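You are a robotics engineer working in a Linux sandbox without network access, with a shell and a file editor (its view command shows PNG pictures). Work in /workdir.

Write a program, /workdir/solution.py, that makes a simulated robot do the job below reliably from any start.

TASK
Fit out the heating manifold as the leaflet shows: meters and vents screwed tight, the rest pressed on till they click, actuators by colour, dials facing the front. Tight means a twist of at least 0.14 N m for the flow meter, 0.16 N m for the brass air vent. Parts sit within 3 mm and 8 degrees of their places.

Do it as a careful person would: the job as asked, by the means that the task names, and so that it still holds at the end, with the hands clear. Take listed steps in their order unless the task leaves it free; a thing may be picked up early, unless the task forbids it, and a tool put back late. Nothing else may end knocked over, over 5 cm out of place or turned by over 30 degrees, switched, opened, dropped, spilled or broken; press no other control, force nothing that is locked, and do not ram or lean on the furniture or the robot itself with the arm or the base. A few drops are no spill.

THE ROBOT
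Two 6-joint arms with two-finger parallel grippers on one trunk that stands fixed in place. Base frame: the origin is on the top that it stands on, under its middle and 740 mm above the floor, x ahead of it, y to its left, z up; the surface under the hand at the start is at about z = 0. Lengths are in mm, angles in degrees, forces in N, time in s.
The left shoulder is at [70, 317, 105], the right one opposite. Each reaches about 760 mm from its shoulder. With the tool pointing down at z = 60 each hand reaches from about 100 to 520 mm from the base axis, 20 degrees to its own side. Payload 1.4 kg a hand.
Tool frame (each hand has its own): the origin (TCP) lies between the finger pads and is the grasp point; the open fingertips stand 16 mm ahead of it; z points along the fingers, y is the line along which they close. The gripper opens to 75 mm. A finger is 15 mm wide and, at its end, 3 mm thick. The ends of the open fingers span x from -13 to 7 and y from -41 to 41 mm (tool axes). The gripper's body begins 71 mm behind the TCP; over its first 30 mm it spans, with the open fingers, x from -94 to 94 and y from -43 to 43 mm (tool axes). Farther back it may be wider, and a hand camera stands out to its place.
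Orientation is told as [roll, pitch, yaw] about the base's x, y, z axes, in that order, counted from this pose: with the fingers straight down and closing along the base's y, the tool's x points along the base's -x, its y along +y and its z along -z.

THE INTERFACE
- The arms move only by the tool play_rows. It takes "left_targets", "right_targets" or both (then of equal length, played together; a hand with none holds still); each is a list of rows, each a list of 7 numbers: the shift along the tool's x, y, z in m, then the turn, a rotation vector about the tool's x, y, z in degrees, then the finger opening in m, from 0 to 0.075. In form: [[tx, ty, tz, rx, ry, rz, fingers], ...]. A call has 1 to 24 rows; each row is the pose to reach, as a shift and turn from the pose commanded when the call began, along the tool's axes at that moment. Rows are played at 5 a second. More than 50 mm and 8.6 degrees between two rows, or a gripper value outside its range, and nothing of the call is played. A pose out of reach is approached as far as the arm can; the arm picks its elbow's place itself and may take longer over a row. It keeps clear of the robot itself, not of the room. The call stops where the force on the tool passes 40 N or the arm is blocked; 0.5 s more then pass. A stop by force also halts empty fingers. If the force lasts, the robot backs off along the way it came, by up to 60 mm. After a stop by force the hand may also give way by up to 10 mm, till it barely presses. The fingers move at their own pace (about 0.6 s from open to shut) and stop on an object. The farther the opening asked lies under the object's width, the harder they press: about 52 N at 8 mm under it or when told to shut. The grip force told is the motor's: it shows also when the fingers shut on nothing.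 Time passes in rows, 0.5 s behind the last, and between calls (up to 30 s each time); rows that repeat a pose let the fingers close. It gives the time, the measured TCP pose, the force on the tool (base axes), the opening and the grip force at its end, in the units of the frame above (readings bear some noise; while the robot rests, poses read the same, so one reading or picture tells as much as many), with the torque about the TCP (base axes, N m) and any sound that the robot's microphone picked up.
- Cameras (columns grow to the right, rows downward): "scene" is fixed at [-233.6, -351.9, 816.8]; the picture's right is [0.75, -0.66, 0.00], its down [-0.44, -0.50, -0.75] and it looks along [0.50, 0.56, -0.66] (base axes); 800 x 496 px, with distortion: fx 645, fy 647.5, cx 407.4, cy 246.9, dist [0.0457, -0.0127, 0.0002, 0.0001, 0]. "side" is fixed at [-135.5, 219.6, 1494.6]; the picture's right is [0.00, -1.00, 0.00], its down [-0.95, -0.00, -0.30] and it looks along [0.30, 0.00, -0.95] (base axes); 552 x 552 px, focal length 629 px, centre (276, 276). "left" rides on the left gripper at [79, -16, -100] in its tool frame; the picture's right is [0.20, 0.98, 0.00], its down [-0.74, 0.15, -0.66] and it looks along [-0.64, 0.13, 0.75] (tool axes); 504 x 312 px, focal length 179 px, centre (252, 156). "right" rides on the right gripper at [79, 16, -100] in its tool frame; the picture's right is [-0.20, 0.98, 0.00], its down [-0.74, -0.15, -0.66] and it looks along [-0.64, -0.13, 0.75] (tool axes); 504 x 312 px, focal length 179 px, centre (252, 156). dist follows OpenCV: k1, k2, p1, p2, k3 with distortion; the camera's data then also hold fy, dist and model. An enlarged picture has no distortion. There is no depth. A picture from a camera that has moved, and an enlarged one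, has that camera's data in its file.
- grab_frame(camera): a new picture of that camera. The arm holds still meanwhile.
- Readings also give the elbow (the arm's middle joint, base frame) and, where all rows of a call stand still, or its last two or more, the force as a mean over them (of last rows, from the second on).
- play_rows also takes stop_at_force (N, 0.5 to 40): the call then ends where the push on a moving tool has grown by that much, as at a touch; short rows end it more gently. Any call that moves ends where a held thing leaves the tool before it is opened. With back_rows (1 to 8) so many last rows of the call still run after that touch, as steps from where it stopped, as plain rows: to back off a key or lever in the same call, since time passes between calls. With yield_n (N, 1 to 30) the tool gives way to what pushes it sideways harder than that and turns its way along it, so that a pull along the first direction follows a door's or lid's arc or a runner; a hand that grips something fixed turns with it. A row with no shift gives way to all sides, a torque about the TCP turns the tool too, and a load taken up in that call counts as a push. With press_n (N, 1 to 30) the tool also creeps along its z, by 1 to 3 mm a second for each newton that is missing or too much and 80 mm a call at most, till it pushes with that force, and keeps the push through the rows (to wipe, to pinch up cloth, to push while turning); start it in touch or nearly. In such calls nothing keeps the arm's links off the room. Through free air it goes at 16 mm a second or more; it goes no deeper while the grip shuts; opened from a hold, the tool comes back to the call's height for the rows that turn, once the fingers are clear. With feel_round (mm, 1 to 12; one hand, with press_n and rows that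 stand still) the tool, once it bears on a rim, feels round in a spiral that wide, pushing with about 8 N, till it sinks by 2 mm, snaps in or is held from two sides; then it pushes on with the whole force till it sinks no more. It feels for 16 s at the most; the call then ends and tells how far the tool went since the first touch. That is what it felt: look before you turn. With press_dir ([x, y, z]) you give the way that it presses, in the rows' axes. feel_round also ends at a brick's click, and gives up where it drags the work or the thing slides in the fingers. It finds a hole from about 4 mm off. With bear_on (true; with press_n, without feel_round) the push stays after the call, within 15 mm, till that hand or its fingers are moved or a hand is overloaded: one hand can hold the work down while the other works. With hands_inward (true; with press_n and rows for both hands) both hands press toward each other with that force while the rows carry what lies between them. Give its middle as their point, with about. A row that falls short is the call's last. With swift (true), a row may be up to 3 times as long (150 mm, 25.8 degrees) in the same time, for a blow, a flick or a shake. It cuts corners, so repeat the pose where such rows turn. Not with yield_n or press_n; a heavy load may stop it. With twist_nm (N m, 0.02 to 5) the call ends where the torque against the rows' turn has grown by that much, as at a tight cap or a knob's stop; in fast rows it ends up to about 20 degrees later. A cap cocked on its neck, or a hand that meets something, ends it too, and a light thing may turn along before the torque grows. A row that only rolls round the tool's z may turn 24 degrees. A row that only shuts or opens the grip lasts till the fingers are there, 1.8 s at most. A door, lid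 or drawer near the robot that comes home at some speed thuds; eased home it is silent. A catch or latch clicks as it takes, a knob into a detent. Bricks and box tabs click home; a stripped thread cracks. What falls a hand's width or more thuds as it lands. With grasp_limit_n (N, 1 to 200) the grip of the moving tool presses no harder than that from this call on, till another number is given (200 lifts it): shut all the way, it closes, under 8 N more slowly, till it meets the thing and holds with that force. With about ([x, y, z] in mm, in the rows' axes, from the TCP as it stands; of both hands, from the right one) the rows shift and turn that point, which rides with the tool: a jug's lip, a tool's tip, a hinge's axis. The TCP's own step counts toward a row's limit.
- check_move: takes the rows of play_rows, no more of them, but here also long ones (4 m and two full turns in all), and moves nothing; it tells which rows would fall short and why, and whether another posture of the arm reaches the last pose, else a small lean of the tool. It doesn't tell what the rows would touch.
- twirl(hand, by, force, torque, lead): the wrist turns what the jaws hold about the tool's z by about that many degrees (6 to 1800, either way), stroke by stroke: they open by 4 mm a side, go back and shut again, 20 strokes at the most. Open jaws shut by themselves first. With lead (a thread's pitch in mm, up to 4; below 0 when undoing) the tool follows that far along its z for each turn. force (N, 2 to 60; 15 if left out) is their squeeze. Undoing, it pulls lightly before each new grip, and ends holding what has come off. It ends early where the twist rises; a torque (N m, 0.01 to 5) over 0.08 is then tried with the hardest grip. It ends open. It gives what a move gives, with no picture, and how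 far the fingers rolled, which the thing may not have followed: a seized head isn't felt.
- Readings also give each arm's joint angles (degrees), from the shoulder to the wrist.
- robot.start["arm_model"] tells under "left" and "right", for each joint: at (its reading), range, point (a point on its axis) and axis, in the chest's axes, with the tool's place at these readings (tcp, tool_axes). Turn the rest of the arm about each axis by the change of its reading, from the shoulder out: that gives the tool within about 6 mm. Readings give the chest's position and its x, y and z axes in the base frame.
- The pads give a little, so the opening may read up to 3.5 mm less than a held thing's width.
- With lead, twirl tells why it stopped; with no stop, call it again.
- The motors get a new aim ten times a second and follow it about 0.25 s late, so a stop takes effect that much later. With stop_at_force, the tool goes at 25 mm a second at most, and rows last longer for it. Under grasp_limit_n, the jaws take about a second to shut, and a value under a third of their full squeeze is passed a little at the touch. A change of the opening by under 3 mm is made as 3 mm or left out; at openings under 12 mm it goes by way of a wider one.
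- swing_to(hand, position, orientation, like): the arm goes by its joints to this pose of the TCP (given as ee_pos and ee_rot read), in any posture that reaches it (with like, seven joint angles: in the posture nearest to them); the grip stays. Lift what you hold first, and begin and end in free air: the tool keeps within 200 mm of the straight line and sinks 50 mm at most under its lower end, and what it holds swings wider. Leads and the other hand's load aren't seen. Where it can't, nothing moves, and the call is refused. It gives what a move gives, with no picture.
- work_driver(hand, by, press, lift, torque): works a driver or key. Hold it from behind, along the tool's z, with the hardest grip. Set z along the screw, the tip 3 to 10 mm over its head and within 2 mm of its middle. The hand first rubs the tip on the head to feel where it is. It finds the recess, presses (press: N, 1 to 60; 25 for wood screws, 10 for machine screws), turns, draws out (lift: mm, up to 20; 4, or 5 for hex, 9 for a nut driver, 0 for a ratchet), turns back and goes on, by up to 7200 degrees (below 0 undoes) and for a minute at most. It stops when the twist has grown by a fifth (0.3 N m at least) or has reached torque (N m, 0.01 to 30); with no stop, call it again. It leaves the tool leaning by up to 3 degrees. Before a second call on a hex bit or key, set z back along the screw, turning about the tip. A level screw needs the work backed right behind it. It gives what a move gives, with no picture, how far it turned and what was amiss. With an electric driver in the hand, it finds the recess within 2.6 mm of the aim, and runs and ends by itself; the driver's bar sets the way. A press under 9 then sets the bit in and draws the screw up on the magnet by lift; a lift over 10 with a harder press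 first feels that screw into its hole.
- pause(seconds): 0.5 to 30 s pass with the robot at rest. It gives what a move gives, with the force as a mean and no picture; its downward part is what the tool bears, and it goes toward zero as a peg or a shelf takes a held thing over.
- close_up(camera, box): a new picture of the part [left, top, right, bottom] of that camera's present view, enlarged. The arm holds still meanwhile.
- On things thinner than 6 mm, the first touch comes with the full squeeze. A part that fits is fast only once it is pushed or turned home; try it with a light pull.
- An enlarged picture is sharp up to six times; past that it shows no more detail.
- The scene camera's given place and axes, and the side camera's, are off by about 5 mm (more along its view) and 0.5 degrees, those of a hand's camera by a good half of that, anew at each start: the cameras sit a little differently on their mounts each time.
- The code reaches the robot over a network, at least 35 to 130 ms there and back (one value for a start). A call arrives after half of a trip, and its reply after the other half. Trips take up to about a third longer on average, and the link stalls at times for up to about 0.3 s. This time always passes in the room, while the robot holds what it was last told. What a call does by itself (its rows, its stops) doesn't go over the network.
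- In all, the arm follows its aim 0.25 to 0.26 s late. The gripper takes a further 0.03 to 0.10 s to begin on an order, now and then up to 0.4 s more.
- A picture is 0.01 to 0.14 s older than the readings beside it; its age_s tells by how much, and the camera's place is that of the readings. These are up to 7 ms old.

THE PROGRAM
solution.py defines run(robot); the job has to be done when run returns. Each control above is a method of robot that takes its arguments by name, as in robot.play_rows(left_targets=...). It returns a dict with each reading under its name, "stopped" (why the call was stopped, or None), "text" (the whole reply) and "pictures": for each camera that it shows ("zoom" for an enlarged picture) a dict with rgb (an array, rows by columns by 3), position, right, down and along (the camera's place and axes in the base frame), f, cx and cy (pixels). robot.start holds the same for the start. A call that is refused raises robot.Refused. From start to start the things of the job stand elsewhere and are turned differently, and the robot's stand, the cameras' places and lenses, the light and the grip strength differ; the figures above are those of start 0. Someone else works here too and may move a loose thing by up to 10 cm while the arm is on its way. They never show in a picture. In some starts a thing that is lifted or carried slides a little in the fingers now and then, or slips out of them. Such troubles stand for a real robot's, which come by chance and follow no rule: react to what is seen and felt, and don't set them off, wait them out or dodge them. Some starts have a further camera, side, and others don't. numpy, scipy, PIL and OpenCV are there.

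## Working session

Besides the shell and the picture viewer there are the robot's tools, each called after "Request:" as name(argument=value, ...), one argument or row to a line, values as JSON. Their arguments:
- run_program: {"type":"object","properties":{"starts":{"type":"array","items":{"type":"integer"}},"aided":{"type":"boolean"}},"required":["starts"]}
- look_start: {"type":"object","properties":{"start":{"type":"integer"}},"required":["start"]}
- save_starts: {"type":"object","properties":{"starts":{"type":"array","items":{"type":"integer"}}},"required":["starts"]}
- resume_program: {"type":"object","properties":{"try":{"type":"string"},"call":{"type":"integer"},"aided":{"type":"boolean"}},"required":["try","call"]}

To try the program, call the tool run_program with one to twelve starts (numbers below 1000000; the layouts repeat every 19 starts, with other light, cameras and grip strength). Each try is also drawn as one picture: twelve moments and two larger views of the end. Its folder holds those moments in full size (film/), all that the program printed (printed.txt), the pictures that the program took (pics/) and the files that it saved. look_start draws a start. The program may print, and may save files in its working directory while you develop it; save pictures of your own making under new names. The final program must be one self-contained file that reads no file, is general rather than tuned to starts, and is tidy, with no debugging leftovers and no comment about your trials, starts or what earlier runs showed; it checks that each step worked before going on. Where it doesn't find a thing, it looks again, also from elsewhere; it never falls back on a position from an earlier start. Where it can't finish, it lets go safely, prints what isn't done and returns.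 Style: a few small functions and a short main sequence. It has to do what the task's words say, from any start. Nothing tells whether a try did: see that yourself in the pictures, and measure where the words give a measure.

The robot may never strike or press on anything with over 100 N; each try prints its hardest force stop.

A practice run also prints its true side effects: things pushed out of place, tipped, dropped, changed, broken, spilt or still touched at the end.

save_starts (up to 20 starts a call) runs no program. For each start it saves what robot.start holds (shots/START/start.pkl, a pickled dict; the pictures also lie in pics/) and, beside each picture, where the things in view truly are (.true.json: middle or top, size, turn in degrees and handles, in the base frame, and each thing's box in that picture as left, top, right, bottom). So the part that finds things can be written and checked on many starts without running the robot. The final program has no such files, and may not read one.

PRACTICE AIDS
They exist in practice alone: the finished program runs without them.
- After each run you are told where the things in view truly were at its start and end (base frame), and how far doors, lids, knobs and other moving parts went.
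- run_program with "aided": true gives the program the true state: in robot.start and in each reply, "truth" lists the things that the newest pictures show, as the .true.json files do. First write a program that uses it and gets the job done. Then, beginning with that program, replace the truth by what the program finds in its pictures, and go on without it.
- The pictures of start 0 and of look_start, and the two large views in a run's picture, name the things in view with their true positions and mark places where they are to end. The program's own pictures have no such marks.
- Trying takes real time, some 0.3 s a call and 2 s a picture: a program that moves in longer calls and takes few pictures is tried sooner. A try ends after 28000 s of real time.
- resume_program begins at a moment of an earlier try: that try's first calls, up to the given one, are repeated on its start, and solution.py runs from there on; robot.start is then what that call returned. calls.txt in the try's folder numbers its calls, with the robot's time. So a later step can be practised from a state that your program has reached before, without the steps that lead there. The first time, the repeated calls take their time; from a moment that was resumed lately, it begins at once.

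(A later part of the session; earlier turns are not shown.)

View /workdir/tmp/s.png

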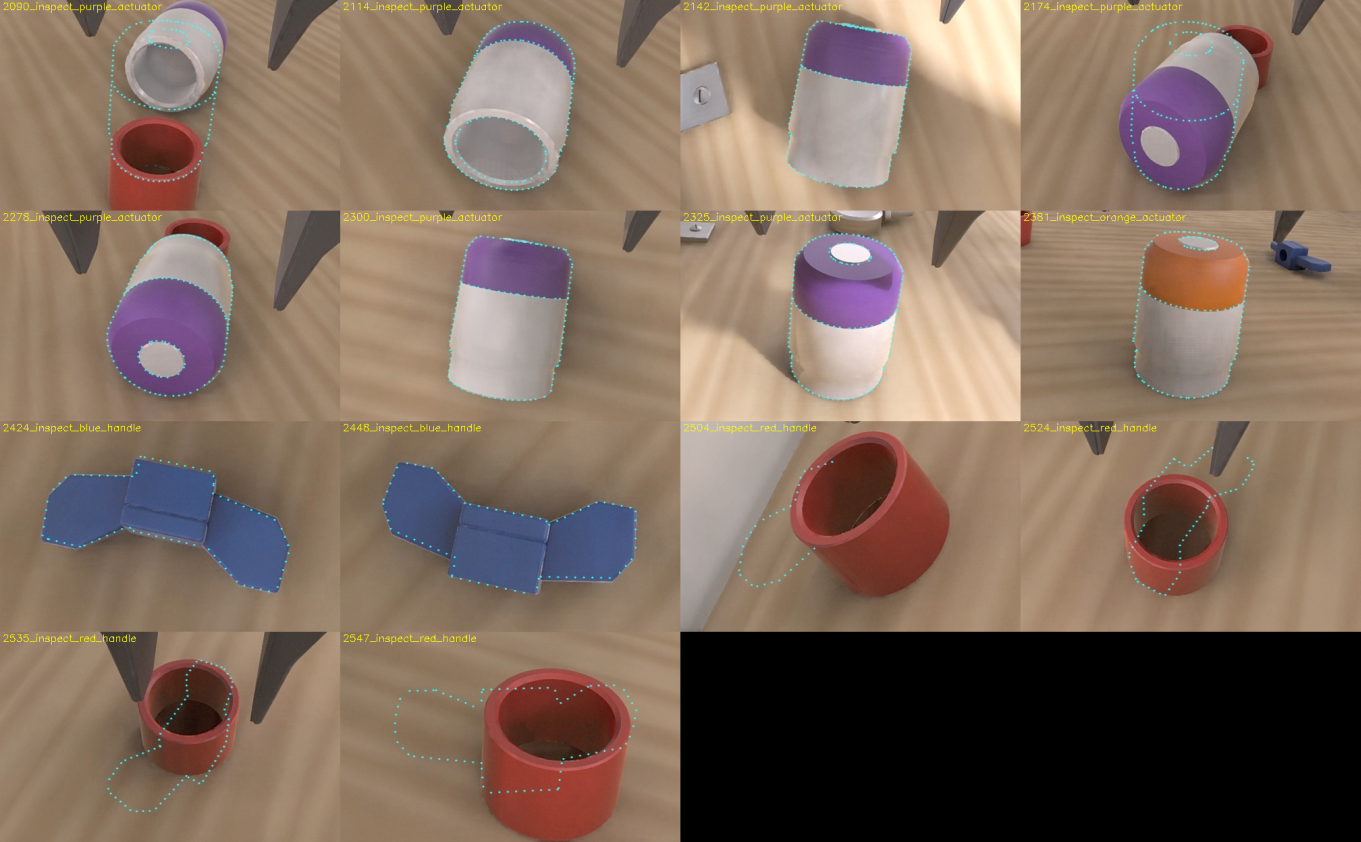

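```bash
cd /workdir; ls; wc -l src/*.py dev/*.py; cat solution.py; cat dev/x3.py dev/cfg.py dev/ed.py dev/lg.sh; df -h . | tail -1
```

```text
dev
old
pics
runs
shots
solution.py
src
start0
tmp
    71 src/a_geo.py
   208 src/b_shape.py
   194 src/c_sight.py
   250 src/d_arm.py
   162 src/e_bench.py
   247 src/f_find.py
   150 src/g_plan.py
   438 src/h_work.py
     1 dev/cfg.py
    48 dev/dbg.py
    13 dev/ed.py
    59 dev/fitmodel.py
     9 dev/fix.py
    35 dev/gen_poses.py
    45 dev/kin.py
    40 dev/mfit.py
    13 dev/mont.py
    59 dev/mot.py
     9 dev/rp.py
   132 dev/shape.py
    13 dev/show.py
     7 dev/snaps.py
     2 dev/sol_x3.py
    22 dev/sv.py
    16 dev/why.py
     8 dev/x1.py
    26 dev/x2.py
    28 dev/x3.py
    17 dev/x4.py
   132 dev/xp.py
  2454 total
import sys;sys.path[:0]=['/workdir/dev']
from x3 import run
"""whole job, or part of it; dev/cfg.py tells what"""
import sys,pickle,time,glob,os,traceback
sys.path[:0]=['/workdir/src','/workdir/dev']
from h_work import *
import h_work,dbg
from dbg import Spy
def run(robot):
    cfg={};exec(open('/workdir/dev/cfg.py').read(),cfg)
    t0=time.process_time();todo=cfg.get('steps',range(18))
    if robot.start['time']>0:
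        f=next(f for f in cfg['states'] if abs(pickle.load(open(f,'rb')).time-robot.start['time'])<0.35)
        import fix;b=fix.update(pickle.load(open(f,"rb")));b.robot=Spy(robot,int(os.path.basename(f)[:4]))
        for a in b.arms: a.robot=b.robot
        todo=[k for k in todo if k>=b.step]
    else:
        b=Bench(Spy(robot));b.step=0;survey(b);keep('survey',b,True);todo=cfg.get('only',todo)
    S=seats(b);out=[]
    if 'exp' in cfg:
        cfg.update({k:v for k,v in globals().items() if k not in cfg});cfg['exp'](b,S);keep('end',b);return
    for k in todo:
        b.step=k;c=STATE['calls']
        ok=install(b,*S[k]);out.append(f"{k}{'' if ok else ' FAILED'}")
        if not ok and cfg.get('halt',True): break
    b.step+=1;keep('end',b)
    if not any(a.held for a in b.arms):
        for a in b.arms: b.park(a)
    L=open('log.txt').read().split('\n')
    print(' '.join(out),'cpu',round(time.process_time()-t0),[l.replace('!! SETBACK ','').strip()[:60] for l in L if 'SETBACK' in l])
steps=range(18);halt=False
def sub(p,a,b):
    p='/workdir/src/'+p;s=open(p).read();assert s.count(a)==1,(p,s.count(a),a);open(p,'w').write(s.replace(a,b))
def func(p,name,text,indent=''):
    """replace a whole function or method"""
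    import re
    p='/workdir/src/'+p;L=open(p).read().split('\n')
    i=next(k for k,l in enumerate(L) if l.startswith(indent+'def '+name+'('))
    j=next((k for k in range(i+1,len(L)) if L[k].strip() and len(L[k])-len(L[k].lstrip())<=len(indent)),len(L))
    while not L[j-1].strip(): j-=1
    new=text.strip('\n').split('\n') if text else []
    if not text:
        while j<len(L) and not L[j].strip(): j+=1
    open(p,'w').write('\n'.join(L[:i]+new+L[j:]))
#!/bin/bash
# lg.sh run lo hi [extra grep -v]
r=$1; [ "$r" = last ] && r=$(ls /workdir/runs | tail -1)
awk -v a=${2:-0} -v b=${3:-99999} '$1>=a && $1<=b' /workdir/runs/$r/log.txt | grep -v -E "${4:-  miss|   back|^ *[0-9]+     [a-z]}" | cut -c1-${5:-160}
/dev/vda        252G  6.2G   75G   8% /
```

```bash
cd /workdir; cat src/a_geo.py src/b_shape.py
```

```text
"""Fits out the heating manifold: flow meters, collars, vents, actuators, handles and dials.

Lengths are in mm and angles in degrees. A pose is a 4 x 4 matrix in the base frame. Every part has
its origin at its foot and its z along the way it is put on.
"""
import re
from contextlib import suppress
from functools import cache, partial
from itertools import permutations, product

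import cv2
import numpy as np
from numpy.linalg import inv, norm
from scipy.optimize import least_squares
from scipy.spatial import ConvexHull
from scipy.spatial.transform import Rotation
from dbg import log, snap, keep, STATE  # DBG

# ---------------------------------------------------------------- geometry

UP = np.array([0, 0, 1.0])


def pose(turn=np.eye(3), at=(0, 0, 0)):
    T = np.zeros(np.broadcast_shapes(np.shape(turn)[:-2], np.shape(at)[:-1]) + (4, 4))
    T[..., :3, :3], T[..., :3, 3], T[..., 3, 3] = turn, at, 1
    return T


def shift(x=0.0, y=0.0, z=0.0):
    return pose(at=np.stack(np.broadcast_arrays(x, y, z), -1))


def rotation(axis, angle):
    T, i, j = np.tile(np.eye(4), np.shape(angle) + (1, 1)), (axis + 1) % 3, (axis + 2) % 3
    c, s = np.cos(np.radians(angle)), np.sin(np.radians(angle))
    T[..., i, i], T[..., i, j], T[..., j, i], T[..., j, j] = c, -s, s, c
    return T


rx, ry, rz = (partial(rotation, axis) for axis in range(3))


def from_twist(twist):
    return pose(Rotation.from_rotvec(twist[3:], degrees=True).as_matrix(), twist[:3])


def to_twist(T):
    return np.r_[T[:3, 3], Rotation.from_matrix(T[:3, :3]).as_rotvec(degrees=True)]


def apply(T, points):
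    turned = np.asarray(points, float) @ np.swapaxes(T[..., :3, :3], -1, -2)
    return turned + (T[..., None, :3, 3] if np.ndim(points) > 1 else T[..., :3, 3])


def unit(v):
    return v / np.maximum(norm(v, axis=-1, keepdims=True), 1e-9)


def heading(v):
    return np.degrees(np.arctan2(v[1], v[0]))


def angle_between(a, b):
    return np.degrees(np.arccos(np.clip(unit(a) @ unit(b), -1, 1)))


def grid(*axes):
    """Every combination of some values, as one array for each axis."""
    return np.array(list(product(*axes)), float).T
from a_geo import *
# ---------------------------------------------------------------- shapes

PAINTS = dict(
    brass=(148, 122, 52), steel=(135, 135, 135), mirror=(145, 145, 145), white=(165, 158, 152), glass=(185, 170, 180),
    shade=(85, 80, 75), dark=(60, 57, 55), black=(20, 18, 15), red=(115, 44, 38), hollow=(50, 23, 18), blue=(48, 64, 104),
    green=(62, 120, 75), yellow=(184, 150, 50), purple=(105, 74, 142), orange=(188, 102, 53), finger=(55, 55, 55),
    table=(135, 115, 88), wood=(112, 84, 55))
ZONES = ("green", "yellow", "purple", "orange")


class Body:
    """Some points, with the box and the ball round them."""

    def __init__(self, points):
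        self.points = np.asarray(points, float)
        self.middle, self.half = (self.points.min(0) + self.points.max(0)) / 2, np.ptp(self.points, axis=0) / 2
        self.radius = norm(self.points - self.middle, axis=1).max()


class Solid(Body):
    """The convex hull of some points, in one paint."""

    def __init__(self, paint, points):
        super().__init__(points)
        self.paint, hull = paint, ConvexHull(self.points)
        self.planes = hull.equations[np.unique(hull.equations.round(4), axis=0, return_index=True)[1]]
        face, side = np.nonzero(hull.neighbors > np.arange(len(hull.neighbors))[:, None])
        faces = hull.equations[face], hull.equations[hull.neighbors[face, side]]
        bent = (faces[0][:, :3] * faces[1][:, :3]).sum(1) < 0.99999
        self.edge_faces = [f[bent] for f in faces]
        self.edge_ends = [hull.simplices[face, (side + k) % 3][bent] for k in (1, 2)]


class Thing(Body):
    """Some solids at a pose."""

    def __init__(self, solids, T=None):
        super().__init__(np.vstack([s.points for s in solids]))
        self.solids, self.T = solids, T

    def centre(self):
        return apply(self.T, self.middle)

    def corners(self):
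        return apply(self.T, self.points)


def clearance(things, balls, most=15.0):
    """How far each set of balls (x, y, z, radius) keeps from the things, up to `most`."""
    centres, radii = balls[..., :3].astype(np.float32), balls[..., 3].astype(np.float32)
    low, high = (centres - radii[..., None]).min(1) - most, (centres + radii[..., None]).max(1) + most
    gaps = np.full(len(balls), float(most))
    for thing in things:
        corners, back = thing.corners(), inv(thing.T).astype(np.float32)
        near = np.nonzero(((high > corners.min(0)) & (low < corners.max(0))).all(1))[0]
        local = centres[near] @ back[:3, :3].T + back[:3, 3]
        owner, k = np.nonzero(within(thing, local, radii[near] + most))
        owner, local, radius = near[owner], local[owner, k], radii[near[owner], k]
        for solid in thing.solids if len(k) else ():
            k = within(solid, local, radius + most)
            np.minimum.at(gaps, owner[k], (local[k] @ solid.planes[:, :3].T + solid.planes[:, 3]).max(1) - radius[k])
    return gaps


def within(body, points, margin):
    """Which points lie near the box round a solid or a thing."""
    return np.logical_and.reduce([abs(points[..., k] - body.middle[k]) < margin + body.half[k] for k in range(3)])


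def balls_at(T, balls):
    points = apply(T, balls[:, :3])
    return np.concatenate([points, np.broadcast_to(balls[:, 3:], points[..., :1].shape)], -1)


def filling(solids):
    """Balls that fill some solids."""
    balls = []
    for solid in solids:
        radius = solid.half.min()
        if radius > 2:
            points = solid.points[::4 if len(solid.points) > 30 else 1]
            balls.append(np.insert(solid.middle + (points - solid.middle) * (1 - radius / solid.half), 3, radius, axis=1))
    return np.unique(np.vstack(balls).round(1), axis=0)


def block(x, y, z, T=np.eye(4)):
    return Thing([Solid("table", box(x, y, z))], T)


def box(x, y, z):
    return np.array(list(product(x, y, z)), float)


def lathe(profile, at=np.eye(4), sides=32):
    """The points of a profile of (radius, height) turned about z."""
    a = np.arange(sides) * 2 * np.pi / sides
    return apply(at, np.vstack([np.c_[r * np.cos(a), r * np.sin(a), np.full(sides, z)] for r, z in profile]))


def ring(paint, profile, count=14):
    """A hollow turned shape as so many sectors."""
    points = np.insert(profile, 1, 0, axis=1)
    return [(paint, apply(rz(360 / count * np.array([k, k + 0.5, k + 1])), points).reshape(-1, 3)) for k in range(count)]


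def disc(radius, z, at=np.eye(4)):
    return lathe([(radius, z - 0.02), (radius, z + 0.02)], at)


BARS = (shift(), shift(89.7, 0, 40.2))
PORTS = (75, 25, -25, -75)
VENT_Y, DIAL_Y, VALVE_Y = -141, 136.8, 196.7


def bar_solids(rear):
    bar, along = BARS[rear], BARS[rear] @ shift(z=64.3) @ rx(-90) @ rz(30)
    solids = [Solid("steel", apply(bar, np.r_[box((-19.1, 19.1), (-157, 157), (48, 80.2)),
                                              box((-16, 16), (-157, 157), (45, 83.2))]))]
    holes = [(VENT_Y, 11.7, 93.6, 7.6), (DIAL_Y, 7.4, 108.8, 3.4)]
    for y in PORTS:
        if rear:
            solids += [Solid("brass", lathe([(14.5, 88), (14.5, 100), (13.5, 101)], bar @ shift(y=y))),
                       Solid("brass", lathe([(18, 83), (18, 88.6)], bar @ shift(y=y), 6))]
        else:
            holes.append((y, 12.5, 93.5, 9.5))
    for y, radius, top, bore in holes:
        solids += [Solid("brass", lathe([(radius, 83), (radius, top - 0.6), (radius - 0.6, top)], bar @ shift(y=y))),
                   Solid("black", disc(bore, top, bar @ shift(y=y)))]
    for radius, start, end, sides in ((20.1, 159.7, 172.4, 6), (20.1, 221.3, 232.4, 6), (20.3, -172.5, -161, 6),
                                      (17.6, 183, 210.6, 32), (14.3, 172, 222, 32)):
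        solids.append(Solid("brass", lathe([(radius, start), (radius, end)], along, sides)))
    for y in (-108, 108):
        solids += [Solid("steel", apply(bar, box((-16, 16), (y - 8, y + 8), (-bar[2, 3], 46)))),
                   Solid("steel", apply(bar, box((-45, 45), (y - 13, y + 13), (-bar[2, 3], 6 - bar[2, 3]))))]
    solids.append(Solid("steel", apply(bar, box((-10, 10), (-85, 85), (19, 46)))))
    return solids + [Solid("brass", lathe([(7.6, 64), (7.6, 90.7)], bar @ shift(y=VALVE_Y))),
                     Solid("brass", box((-3.2, 3.2), (-3.2, 3.2), (90, 100.7)) + apply(bar, (0, VALVE_Y, 0))),
                     Solid("blue" if rear else "red", apply(bar, box((-19.15, -19), (109, 153), (57, 73.3))))]


def label_solids(colours):
    return [Solid(colour, apply(BARS[1], box((-19.15, -19), (y - 20.2, y + 20.2), (54.2, 76.1))))
            for y, colour in zip(PORTS, colours)]


def part_solids(kind, colour=None):
    if kind == "meter":
        shapes = [("brass", lathe([(9.3, 0), (9.3, 10)])), ("brass", lathe([(12.5, 10), (12.5, 11.5)])),
                  ("brass", lathe([(12, 11), (12, 20.8)])), ("dark", lathe([(11.1, 20.8), (11.1, 34.5)])),
                  ("glass", lathe([(9.7, 34.5), (9.7, 67.3), (7.7, 70)]))]
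    elif kind == "vent":
        shapes = [("brass", lathe([(7.5, 0), (7.5, 9)])), ("brass", lathe([(10.7, 9), (10.7, 17)])),
                  ("brass", lathe([(11.3, 16.3), (15.3, 19.3), (15.3, 46)])),
                  ("brass", lathe([(17, 45.4), (17, 51), (15, 55.5)])),
                  ("dark", lathe([(4.1, 55.5), (4.1, 64), (3.1, 65)]))]
    elif kind == "collar":
        shapes = [("red", lathe([(15.9, 0), (16.5, 0.6), (16.5, 21.4), (15.9, 22)])),
                  ("hollow", disc(13.3, 0)), ("hollow", disc(13.3, 22))]
    elif kind == "collar in the air":
        shapes = [*ring("red", [(13.7, 0), (15.9, 0), (16.5, 0.6), (16.5, 21.4), (15.9, 22), (13.7, 22)]),
                  *ring("hollow", [(13.4, 0.4), (13.8, 0.4), (13.8, 21.6), (13.4, 21.6)])]
    elif kind == "actuator":
        shapes = [("white", lathe([(19.3, 0), (19.6, 10)])), ("white", lathe([(20, 9), (21, 10), (21, 33.7)])),
                  (colour, lathe([(21, 33.7), (21, 46.3), (17.7, 51.5)])),
                  ("white", lathe([(8.1, 51.5), (8.1, 52)])), ("shade", disc(15.3, 0))]
    elif kind == "handle":
        wing = np.array([(x, y, z) for x, z in ((9, 4), (9, 15.1), (26.4, 7.3), (30, 13), (28.5, 23), (20, 23))
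                         for y in (-3.4, 3.4)])
        shapes = [(colour, box((-9, 9), (-9, 9), (0, 16))), (colour, wing), (colour, wing * (-1, 1, 1))]
    else:
        back = shift(z=51) @ ry(90)
        shapes = [("mirror", points) for points in (
            lathe([(20, -7.3), (20, 4.5)], back), disc(20, 4.5, back), disc(18, 7, back),
            lathe([(2.9, 0), (3.9, 1.5), (3.9, 24.3)]), lathe([(7.2, 24.3), (7.2, 29)]), lathe([(3.5, 29), (3.5, 32)]))]
    return [Solid(*shape) for shape in shapes]


LEAFLET = [Solid("white", apply(ry(29), box((0, 1), (-210, 210), (0, 297)))),
           Solid("steel", [(x, y, z) for x, z in ((4, 0), (240, 0), (140, 245)) for y in (-195, 195)])]
RACK = [Solid("wood", box((-94, 94), (-100, 100), (0, 28)))]
RACK_HOLES = dict(meter=[(-64, 66), (-64, 0), (-64, -66), (0, 66)], vent=[(0, 0), (0, -66)])


def gripper_solids(opening):
    solids = [Solid("finger", box((-96, 4), (-48, 48), (-80, -50)))]
    for side in (-1, 1):
        blade = [(x, side * (opening / 2 + t), z) for x, z, thick in
                 ((7, 16, 3), (-8, 16, 3), (8, -48, 27), (-50, -30, 20), (-50, -48, 27)) for t in (0, thick)]
        solids += [Solid("finger", blade),
                   Solid("finger", box((-96, 8), (side * opening / 2, side * (opening / 2 + 27)), (-60, -36)))]
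    return solids


FINGER = ((14.5, -5, 3), (10, -9, 5), (5, -13, 7), (0, -17, 9), (-6, -23, 11), (-13, -32, 14), (-22, -46, 18),
          (-33, -72, 22), (-44, -92, 27), (-58, -92, 27))
HAND = np.array([(x, y, -76, 16) for x in (-84, -58, -32, -7) for y in (-36, -12, 12, 36)]
                + [(-44, 0, z, 33) for z in (-95, -120, -145, -170)] + [(x, 0, -100, 14) for x in (0, 18, 36, 54)], float)


def finger_balls(opening):
    """Balls that fill the fingers; FINGER lists height, rear edge and thickness."""
    balls = []
    for (z, rear, thick), side in product(FINGER, (-1, 1)):
        r = thick / 2
        for x in np.linspace(7 - r, min(rear + r, 7 - r), int((7 - rear) / (r + 1)) + 1):
            balls.append((x, side * (opening / 2 + r), z, r))
    return np.array(balls)
```

```bash
cd /workdir; cat src/c_sight.py src/d_arm.py
```

```text
from b_shape import *
# ---------------------------------------------------------------- fitting shapes to pictures


class View:
    """A picture with its camera's pose."""

    def __init__(self, picture, T):
        self.rgb, self.T, self.f = picture["rgb"], T, picture["f"]
        self.centre, self.gripper = np.array([picture["cx"], picture["cy"]]), []
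        if picture.get("dist") is not None:
            lens, plain = (np.array([[self.f, 0, picture["cx"]], [0, fy, picture["cy"]], [0, 0, 1]])
                           for fy in (picture.get("fy", self.f), self.f))
            self.rgb = cv2.undistort(self.rgb, lens, np.array(picture["dist"], float), None, plain)
        self.size = np.array(self.rgb.shape[1::-1])
        self.smooth, self.toned = cv2.GaussianBlur(self.rgb.astype(np.float32), (0, 0), 0.8), {}

    def tones(self, blur):
        if blur not in self.toned:
            self.toned[blur] = tone(cv2.GaussianBlur(self.smooth, (0, 0), blur / 1.5))
        return self.toned[blur]

    def pixels(self, in_camera):
        return in_camera[..., :2] / np.maximum(in_camera[..., 2:], 1e-3) * self.f + self.centre

    def project(self, points):
        return self.pixels(apply(inv(self.T), points))

    def shows(self, pixels, border=3):
        return ((pixels > border) & (pixels < self.size - border)).all(-1)

    def unhidden(self, things):
        """A picture that is 1 but for 0 where the things or the gripper are."""
        mask = np.ones(self.rgb.shape[:2], np.float32)
        for thing in (*things, *self.gripper):
            for points in (apply(inv(self.T) @ thing.T, solid.points) for solid in thing.solids):
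                points[:, 2] = np.maximum(points[:, 2], 5)
                cv2.fillConvexPoly(mask, cv2.convexHull(self.pixels(points).astype(np.int32)), 0)
        return cv2.erode(mask, np.ones((5, 5)))

    def worth(self, points, things):
        """How well a sheet of points is seen: 1 from straight above at 250 mm."""
        in_camera = apply(inv(self.T), points)
        pixels, distance = self.pixels(in_camera), norm(in_camera, axis=-1)
        seen = sample(self.unhidden(things), pixels) * self.shows(pixels) * (in_camera[..., 2] > 20)
        return seen * steepness(self.T[2, 3] - points[..., 2], distance)


def steepness(height, distance):
    return np.minimum(250 / distance, 1.2) ** 2 * (np.maximum(height, 0) / distance) ** 3


def camera_pose(picture):
    return pose(np.array([picture["right"], picture["down"], picture["along"]]).T, picture["position"])


def sample(image, pixels):
    pixels = (pixels - 0.5).astype(np.float32)
    return cv2.remap(image, pixels[..., 0], pixels[..., 1], cv2.INTER_LINEAR, borderMode=cv2.BORDER_REPLICATE)


def tone(rgb):
    """Log colour in which brightness counts less than hue."""
    log = np.log(np.asarray(rgb, np.float32) + 6)
    return log - 0.65 * log.mean(-1, keepdims=True)


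TONES = {paint: tone(rgb) for paint, rgb in PAINTS.items()}


def passes(body, eye, rays):
    gap = body.middle - eye
    along = rays @ gap
    return np.nonzero((gap @ gap - along ** 2 < body.radius ** 2) & (along > -body.radius))[0]


def cast(things, eye, points):
    """The first solid on each ray from the eye through the points (or None), and its distance."""
    first, depth = np.full(len(points), None), np.full(len(points), np.inf)
    directions = unit(points - eye)
    for thing in things:
        start, rays = apply(inv(thing.T), eye), directions @ thing.T[:3, :3]
        near = passes(thing, start, rays)
        for solid in thing.solids if len(near) else ():
            k = near[passes(solid, start, rays[near])]
            if len(k):
                rate = rays[k] @ solid.planes[:, :3].T + 1e-12
                reach = -(solid.planes[:, :3] @ start + solid.planes[:, 3]) / rate
                enter = np.where(rate < 0, reach, 0).max(1)
                hit = (enter < np.where(rate >= 0, reach, np.inf).min(1)) & (enter < depth[k])
                first[k[hit]], depth[k[hit]] = solid, enter[hit]
    return first, depth


def silhouette(solid, eye, step):
    """Points along a solid's outline, and their outward normals."""
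    front, back = (faces @ np.r_[eye, 1] > 0 for faces in solid.edge_faces)
    a, b = (solid.points[ends[front != back]] for ends in solid.edge_ends)
    lengths = norm(np.cross(b - a, unit(a - eye)), axis=1)
    marks = np.arange(step / 2, lengths.sum(), step)
    k = np.searchsorted(np.cumsum(lengths), marks)
    points = b[k] + (a - b)[k] * ((np.cumsum(lengths)[k] - marks) / lengths[k])[:, None]
    normals = unit(np.cross((b - a)[k], points - eye))
    return points, normals * np.sign(((points - solid.middle) * normals).sum(1))[:, None]


def outline(thing, eye, step, others=()):
    """A thing's visible edges, in its own frame: points, normals and the change of tone across them."""
    solids = [s for s in thing.solids if s.paint != "steel"]
    pieces = [silhouette(s, apply(inv(thing.T), eye), step) for s in solids]
    points, normals = (np.vstack(column) for column in zip(*pieces))
    owner = np.repeat(solids, [len(p) for p, _ in pieces])
    scene = [thing, *others]
    inner, _ = cast(scene, eye, apply(thing.T, points - 0.15 * normals))
    outer, depth = cast(scene, eye, apply(thing.T, points + 0.7 * normals))
    _, cover = cast(others, eye, apply(thing.T, points + 2 * normals))
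    contrast = np.array([TONES[a.paint] - TONES[b.paint if b else "table"] for a, b in zip(owner, outer)])
    mirrors = np.array([solid.paint == "mirror" for solid in owner])
    keep = (inner == owner) & (contrast.any(1) | mirrors) & (cover > norm(apply(thing.T, points) - eye, axis=1) + 3)
    return points[keep], normals[keep], (unit(contrast) * np.where(mirrors, 0.4, 1)[:, None])[keep]


def along_contrast(change, contrast):
    """How much of a change of tone is the expected one; as far as that is unsure, any change counts."""
    return (change * contrast).sum(-1) + (1 - norm(contrast, axis=-1)) * norm(change, axis=-1)


def edge_offsets(view, pixels, across, contrast, reach):
    """How far along `across` the picture's edge lies from each pixel, and how strong it is."""
    steps = np.arange(-reach - 1.5, reach + 1.6, 0.5)
    line = pixels[:, None] + across[:, None] * steps[:, None]
    profile = sum(sample(view.smooth, line + across[:, None, ::-1] * (k, -k)) for k in (-1.5, 0, 1.5)) / 3
    a, b, steps = profile[:, :-4], profile[:, 4:], steps[2:-2]
    change = (a - b) / ((a + b) / 2 + 12 + 0.15 * (a + b).mean(-1, keepdims=True))
    strength = along_contrast(change - 0.65 * change.mean(-1, keepdims=True), contrast[:, None])
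    peak = (strength * np.exp(-0.5 * (steps / reach) ** 2))[:, 1:-1].argmax(1) + 1
    before, best, after = (strength[np.arange(len(peak)), peak + k] for k in (-1, 0, 1))
    fine = 0.5 * (before - after) / np.minimum(before - 2 * best + after, -1e-6)
    return steps[peak] + 0.5 * np.clip(fine, -1, 1), np.maximum(best, 0)


def rate_poses(view, thing, poses, blur, others=(), step=4):
    """How well each of some poses near the thing's own puts its outline on the picture's edges."""
    points, normals, contrast = outline(thing, view.T[:3, 3], step, others)
    if len(points) < 5:
        return np.zeros(len(poses))
    spread = normals * blur / view.f * norm(apply(thing.T, points) - view.T[:3, 3], axis=1, keepdims=True)
    image, scores = view.tones(blur), []
    for batch in np.array_split(inv(view.T) @ poses, len(poses) // 300 + 1):
        inner, outer = (view.pixels((points + k * spread) @ batch[:, :3, :3].transpose(0, 2, 1) + batch[:, None, :3, 3])
                        for k in (-1, 1))
        change = along_contrast(sample(image, inner) - sample(image, outer), contrast)
        scores.append((np.tanh(change / 0.3) * view.shows(inner)).mean(1))
    return np.concatenate(scores)


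def edge_terms(view, T, edges, reach):
    """For the edge points in a view: slope by the pose, offset, trust and tolerance (pixels)."""
    to_camera = inv(view.T) @ T
    seen = view.shows(view.pixels(apply(to_camera, edges[0])))
    if seen.sum() < 5:
        return np.zeros((0, 9))
    points, normals, contrast = (column[seen] for column in edges)
    pixels = view.pixels(apply(to_camera, points))
    across = (view.pixels(apply(to_camera, points + 0.1 * normals)) - pixels) / 0.1
    gain = norm(across, axis=1, keepdims=True)
    reach = max(1.5, reach * np.median(gain))
    offset, strength = edge_offsets(view, pixels, across / gain, contrast, reach)
    slope = np.c_[normals, np.radians(np.cross(points, normals))] * gain
    return np.c_[slope, offset, np.clip(strength / 0.08, 0, 1), np.full(len(offset), max(0.7, reach / 4))]


def refine(views, thing, reaches, spread, others=(), axes=np.eye(4), step=2):
    """Moves a thing's outline onto the edges in the views, seeking ever less far (reaches, mm).

    spread is how far the thing may be off along and about the axes. Gives its pose and the share of
    its outline that lies on an edge.
    """
    turn = axes[:3, :3].T @ thing.T[:3, :3]
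    loose = np.block([[turn, np.radians(turn @ np.cross(np.eye(3), thing.middle).T)], [0 * turn, turn]])
    fitted, prior = Thing(thing.solids, thing.T), loose.T @ np.diag(1.0 / np.square(spread)) @ loose
    for reach in reaches:
        eyes = {tuple(view.T[:3, 3]) for view in views}
        edges = {eye: outline(fitted, np.array(eye), step, others) for eye in eyes}
        terms = np.vstack([edge_terms(view, fitted.T, edges[tuple(view.T[:3, 3])], reach) for view in views])
        if len(terms) < 12:
            return thing.T, 0.0
        slope, (offset, trust, tolerance) = terms[:, :6], terms[:, 6:].T
        back, move = to_twist(inv(fitted.T) @ thing.T), np.zeros(6)
        for power in (0.3, 1, 1, 1, 1, 1):
            weight = 0.1 * trust / tolerance ** 2 / (1 + ((offset - slope @ move) / tolerance) ** 2) ** power
            move = np.linalg.solve(slope.T @ (slope * weight[:, None]) + prior, slope.T @ (weight * offset) + prior @ back)
        fitted.T = fitted.T @ from_twist(move)
    return fitted.T, np.mean((abs(offset - slope @ move) < 1.5) & (trust > 0.6))
from c_sight import *
# ---------------------------------------------------------------- the arms

DOWN = pose(np.diag([-1.0, 1, -1]))
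LOWEST, HIGHEST = np.array([[-148, -88, 2, -88, 2, -118], [173, 118, 175, 88, 178, 118]])
STIFFNESS = np.array([80, 80, 80, 10, 10, 10]) * 1000.0
ERROR_SPREAD = np.array([15, 15, 15, 2, 2, 0.01] + [3] * 6 + [2, 2, 2, 0.3, 0.3, 0.3])
PARKED = np.array([0, -30, 85, 80, 90, 0.0])
WRIST = np.array([(0, 0, 0, 48), (55, 0, -74, 38)], float)
FOREARM = np.array([(x, 0, 55, 42) for x in (0, 50, 100, 150, 200)], float)
STAND = [Thing([Solid("dark", lathe([(57, 0), (57, 57)], sides=12))], np.eye(4)),
         Thing([Solid("dark", np.r_[lathe([(47, 0)], sides=12), lathe([(47, 700)], shift(-235), 12)])], np.eye(4))] + [
    Thing([Solid("dark", box((-48, 48), (-116, 116), (0, 55))), Solid("dark", lathe([(50, 0), (50, 140)], sides=12))],
          shift(60, y)) for y in (-300, 300)]


class Setback(Exception):
    """A step did not work out and has to be tried anew."""


def links(side, q):
    """The frames of an arm's links and its tool, seen from its foot; side is 1 right and -1 left."""
    q = np.moveaxis(q, -1, 0)
    frames = [shift(z=105) @ rz(side * q[0])]
    for joint in (shift(20) @ ry(q[1]), shift(z=264) @ ry(q[2] - 90), shift(245, 0, 60) @ ry(q[3] - 90),
                  shift(z=-74) @ rx(side * (90 - q[4])), rz(-side * q[5]), shift(-44, 0, -166.3) @ DOWN):
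        frames.append(frames[-1] @ joint)
    return frames


def solve_joints(side, T):
    """The joint angles that put the tool at T, seen from the arm's foot; NaN where it is too far."""
    x, y, z = np.moveaxis(apply(T, (-44, 0, -166.3)), -1, 0)
    azimuth = np.arctan2(y, x)
    M = rz(-np.degrees(azimuth)) @ T @ DOWN
    pitch, roll, yaw = (np.arctan2(M[..., 0, 2], M[..., 2, 2]), np.arcsin(np.clip(M[..., 1, 2], -1, 1)),
                        np.arctan2(M[..., 1, 0], M[..., 1, 1]))
    out, up = np.hypot(x, y) - 20 + 74 * np.sin(pitch), z - 105 + 74 * np.cos(pitch)
    bend = (out ** 2 + up ** 2 - 264 ** 2 - 252.24 ** 2) / (2 * 264 * 252.24)
    bend = np.arccos(np.where(abs(bend) < 1, bend, np.nan))
    shoulder = np.arctan2(out, up) - np.arctan2(252.24 * np.sin(bend), 264 + 252.24 * np.cos(bend))
    elbow = bend + np.radians(13.76)
    wrist = (pitch - shoulder - elbow) % (2 * np.pi) - np.pi
    return np.degrees(np.stack([side * azimuth, shoulder, elbow, wrist, np.pi / 2 + side * roll, -side * yaw], -1))


def outreach(q):
    """How far the wrist is ahead of the arm's upright axis, where the arm can't be steered by poses."""
    shoulder, elbow, wrist = np.moveaxis(np.radians(np.cumsum(q[..., 1:4], -1)), -1, 0)
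    return 20 + 264 * np.sin(shoulder) + 245 * np.sin(elbow) - 60 * np.cos(elbow) + 74 * np.sin(wrist)


def reserve(q):
    """How far a posture keeps from the joints' limits, the stretched elbow and the aligned wrist."""
    room = np.minimum(q - LOWEST - (0, 0, 22, 0, 8, 0), HIGHEST - q - (0, 0, 0, 0, 8, 0)).min(-1)
    return np.nan_to_num(np.minimum(room, outreach(q) / 4 - 10), nan=-99)


def between(A, B, mm=30, degrees=7):
    """Evenly spaced poses after A up to B."""
    twist = to_twist(inv(A) @ B)
    count = int(np.ceil(max(norm(twist[:3]) / mm, norm(twist[3:]) / degrees, 1)))
    return np.array([A @ from_twist(twist * k / count) for k in range(1, count + 1)])


class Arm:
    """One arm, whose poses are true ones.

    `error` holds how its foot, joints and camera differ from the readings, `local` what a close look
    has added to that, and `lead` how far its joints have to be aimed past their goal.
    """

    def __init__(self, robot, name):
        self.robot, self.name, self.side = robot, name, 1 if name == "right" else -1
        self.foot = shift(60, -300 * self.side)
        self.error, self.local, self.lead = np.zeros(18), np.eye(4), np.zeros(6)
        self.held = self.hold = self.grasp = self.taken_at = self.way_out = self.clicked = None
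        self.opening = 75.0
        self.take(robot.start)
        self.aim = self.q.copy()
        self.lens = robot.start["pictures"][name]
        self.mount = inv(self.as_read(self.q)) @ camera_pose(self.lens)

    def take(self, reply):
        turn = Rotation.from_euler("xyz", reply[self.name + "_ee_rot"], degrees=True).as_matrix()
        fine = solve_joints(self.side, inv(self.foot) @ pose(turn, reply[self.name + "_ee_pos"]) @ DOWN)
        rough = np.delete(reply[self.name + "_joint angles"], 2)
        self.q = fine if abs(fine - rough).max() < 2 else rough
        self.reply, self.width = reply, reply[self.name + "_width"]
        if self.held:
            self.held.T = self.tool() @ self.hold

    def call(self, control, **arguments):
        try:
            reply = getattr(self.robot, control)(**arguments)
        except self.robot.Refused as refusal:
            raise Setback(refusal)
        for sound in re.findall("snap|pop", "".join(re.findall("heard.*", reply["text"]))):
            self.clicked = sound == "snap"
        return reply

    def as_read(self, q):
        return self.foot @ links(self.side, q)[-1]

    def base(self):
        return self.local @ self.foot @ from_twist(self.error[:6])

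    def tool(self, q=None):
        return self.base() @ links(self.side, (self.q if q is None else q) + self.error[6:12])[-1]

    def camera(self, q=None):
        return self.tool(q) @ self.mount @ from_twist(self.error[12:])

    def joints(self, T):
        """The joint readings at a true tool pose."""
        return solve_joints(self.side, inv(self.base()) @ T) - self.error[6:12]

    def reaching(self, T, pivot=(0, 0, 0)):
        """Like joints, but the tool leans outward a little about a point of it where the wrist would pass its limit."""
        q, lean = self.joints(T), 0
        axes = pose(at=apply(T, pivot)) @ rz(self.side * np.nan_to_num(q[..., 0]))
        upright = inv(axes) @ T
        for _ in range(3):
            lean = np.clip(lean + 0.8 * (np.nan_to_num(q[..., 3]) - HIGHEST[3] + 4), 0, 10)
            q = self.joints(axes @ ry(-lean) @ upright)
        return q

    def hand(self, opening):
        return np.r_[finger_balls(opening), HAND, [(*self.mount[:3, 3], 19)]]

    def balls(self, q, opening, load=np.zeros((0, 4))):
        """Balls that fill the forearm, the wrist, the hand and its load in some postures."""
        frames = [self.base() @ F for F in links(self.side, q + self.error[6:12])]
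        return np.concatenate([balls_at(frames[2], FOREARM), balls_at(frames[3], WRIST),
                               balls_at(frames[6], np.r_[self.hand(opening), load])], -2)

    def self_gaps(self, q, opening):
        """How far the hand keeps from the stand and the upper arm, by the readings, in some postures."""
        frames = [self.foot @ F for F in links(self.side, q)]
        hand = self.hand(opening)
        x, y, z = np.moveaxis(apply(inv(frames[1]) @ frames[6], hand[:, :3]), -1, 0)
        from_arm = np.sqrt(x ** 2 + y ** 2 + (z - np.clip(z, 0, 264)) ** 2) - hand[:, 3] - 43
        return np.minimum(from_arm.min(1), clearance(STAND, balls_at(frames[6], hand), 25))

    def hull(self, q):
        """The room that the arm takes in a posture."""
        balls = np.r_[self.balls(q, 75), [(*apply(self.foot, (0, 0, 105)), 50)]]
        corners = balls[:, None, :3] + balls[:, None, 3:] * box((-1, 1), (-1, 1), (-1, 1))
        return Thing([Solid("dark", corners.reshape(-1, 3))], np.eye(4))

    def gripper(self):
        return Thing(gripper_solids(self.width), self.tool())

    def spaced(self, postures, mm=40, degrees=7.5):
        """These postures, the first one left out, with others between them where they lie far apart."""
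        steps = []
        for a, b in zip(postures, postures[1:]):
            poses = self.as_read(np.linspace(a, b, 9))
            moves = np.array([to_twist(T) for T in inv(poses[:-1]) @ poses[1:]])
            count = 8 * max(norm(moves[:, :3], axis=1).max() / mm, norm(moves[:, 3:], axis=1).max() / degrees)
            steps += list(np.linspace(a, b, int(count) + 2)[1:])
        return np.array(steps)

    def play(self, postures, opening=None, **options):
        """Goes through postures with the joints moving evenly; tells whether a stop that was asked for came."""
        if not np.isfinite(postures).all():
            raise Setback("a pose is out of reach")
        self.opening = self.opening if opening is None else opening
        steps = self.spaced([self.aim, *np.clip(postures, LOWEST + 0.5, HIGHEST - 0.5)])
        for batch in np.split(steps, range(24, len(steps), 24)):
            twists = [to_twist(T) for T in inv(self.as_read(self.aim)) @ self.as_read(batch)]
            rows = [[*twist[:3] / 1000, *twist[3:], self.opening / 1000] for twist in twists]
            self.take(self.call("play_rows", **{self.name + "_targets": rows}, **options))
            self.aim, reply = batch[-1], self.reply
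            if reply["stopped"] or "out of reach" in reply["text"]:
                self.rest()
                if "torque grew" in str(reply["stopped"]):
                    return True
                raise Setback(reply["stopped"] or "a pose is out of reach")
        return False

    def rest(self):
        """Makes the commanded pose the one that the arm stands at, if need be after backing off."""
        for _ in range(4):
            try:
                self.take(self.call("swing_to", hand=self.name, position=self.reply[self.name + "_ee_pos"],
                                    orientation=self.reply[self.name + "_ee_rot"]))
                break
            except Setback:
                self.take(self.call("play_rows", **{self.name + "_targets": [[0, 0, -0.012, 0, 0, 0, self.opening / 1000]]}))
        self.aim, self.lead = self.q.copy(), np.zeros(6)

    def point(self):
        """The point in the tool's frame that matters most: the held part's foot, or the fingers' ends."""
        return self.hold[:3, 3] if self.held else np.array([0, 0, 10.0])

    def follow(self, poses, **options):
        return self.play(self.reaching(poses, self.point()) + self.lead, **options)

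    def line(self, T, mm=15, **options):
        """Moves the tool straight to T."""
        return self.follow(between(self.tool(self.aim - self.lead), T, mm), **options)

    def settle(self, T, start, within):
        """Learns the lead with which the tool arrives at T when it comes from start."""
        for gain, slack in ((1, 1), (0.7, 1), (0.6, 1.3), (0.5, 1.8), (0.4, 2.5)):
            self.follow(np.r_[between(self.tool(self.aim - self.lead), start, 6), [start]])
            self.line(T, 3)
            miss = apply(T, self.point()) - apply(self.tool(), self.point())
            log("   miss", miss)  # DBG
            if norm(miss * (1, 1, 0.4)) < within * slack:
                return
            if norm(miss) > 20:
                raise Setback("the hand is held up")
            self.lead = self.lead + gain * (self.reaching(T, self.point()) - self.q)

    def strain(self, force):
        """The lead with which the tool pushes straight down with a force."""
        heights = apply(self.tool(self.q + np.r_[np.eye(6), -np.eye(6)] / 2), self.point())[:, 2]
        return np.degrees(np.degrees(heights[6:] - heights[:6]) * force / STIFFNESS)

    def grip(self, opening, force=200):
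        self.play([self.aim], opening, grasp_limit_n=force)

    def withdraw(self):
        """Takes the hand out of a tight place the way that it came."""
        way_out, self.way_out = self.way_out, None
        if way_out is not None:
            self.line(way_out, 6)

    def view(self, picture):
        view = View(picture, self.camera())
        view.gripper = [self.gripper()]
        return view

    def look(self):
        return self.view(self.call("grab_frame", camera=self.name)["pictures"][self.name])

    def zoom(self, points, margin=10):
        """An enlarged view of those of the points that are in sight."""
        whole = self.view(self.lens)
        pixels = whole.project(points)
        pixels = pixels[whole.shows(pixels)]
        if not len(pixels):
            return self.look()
        low, high = pixels.min(0) - margin, pixels.max(0) + margin
        size = whole.size * np.clip(((high - low) / whole.size).max(), 1 / 6, 1)
        corner = np.clip((low + high - size) / 2, 0, whole.size - size)
        box = [int(v) for v in (*corner, *(corner + size))]
        return self.view(self.call("close_up", camera=self.name, box=box)["pictures"]["zoom"])
```

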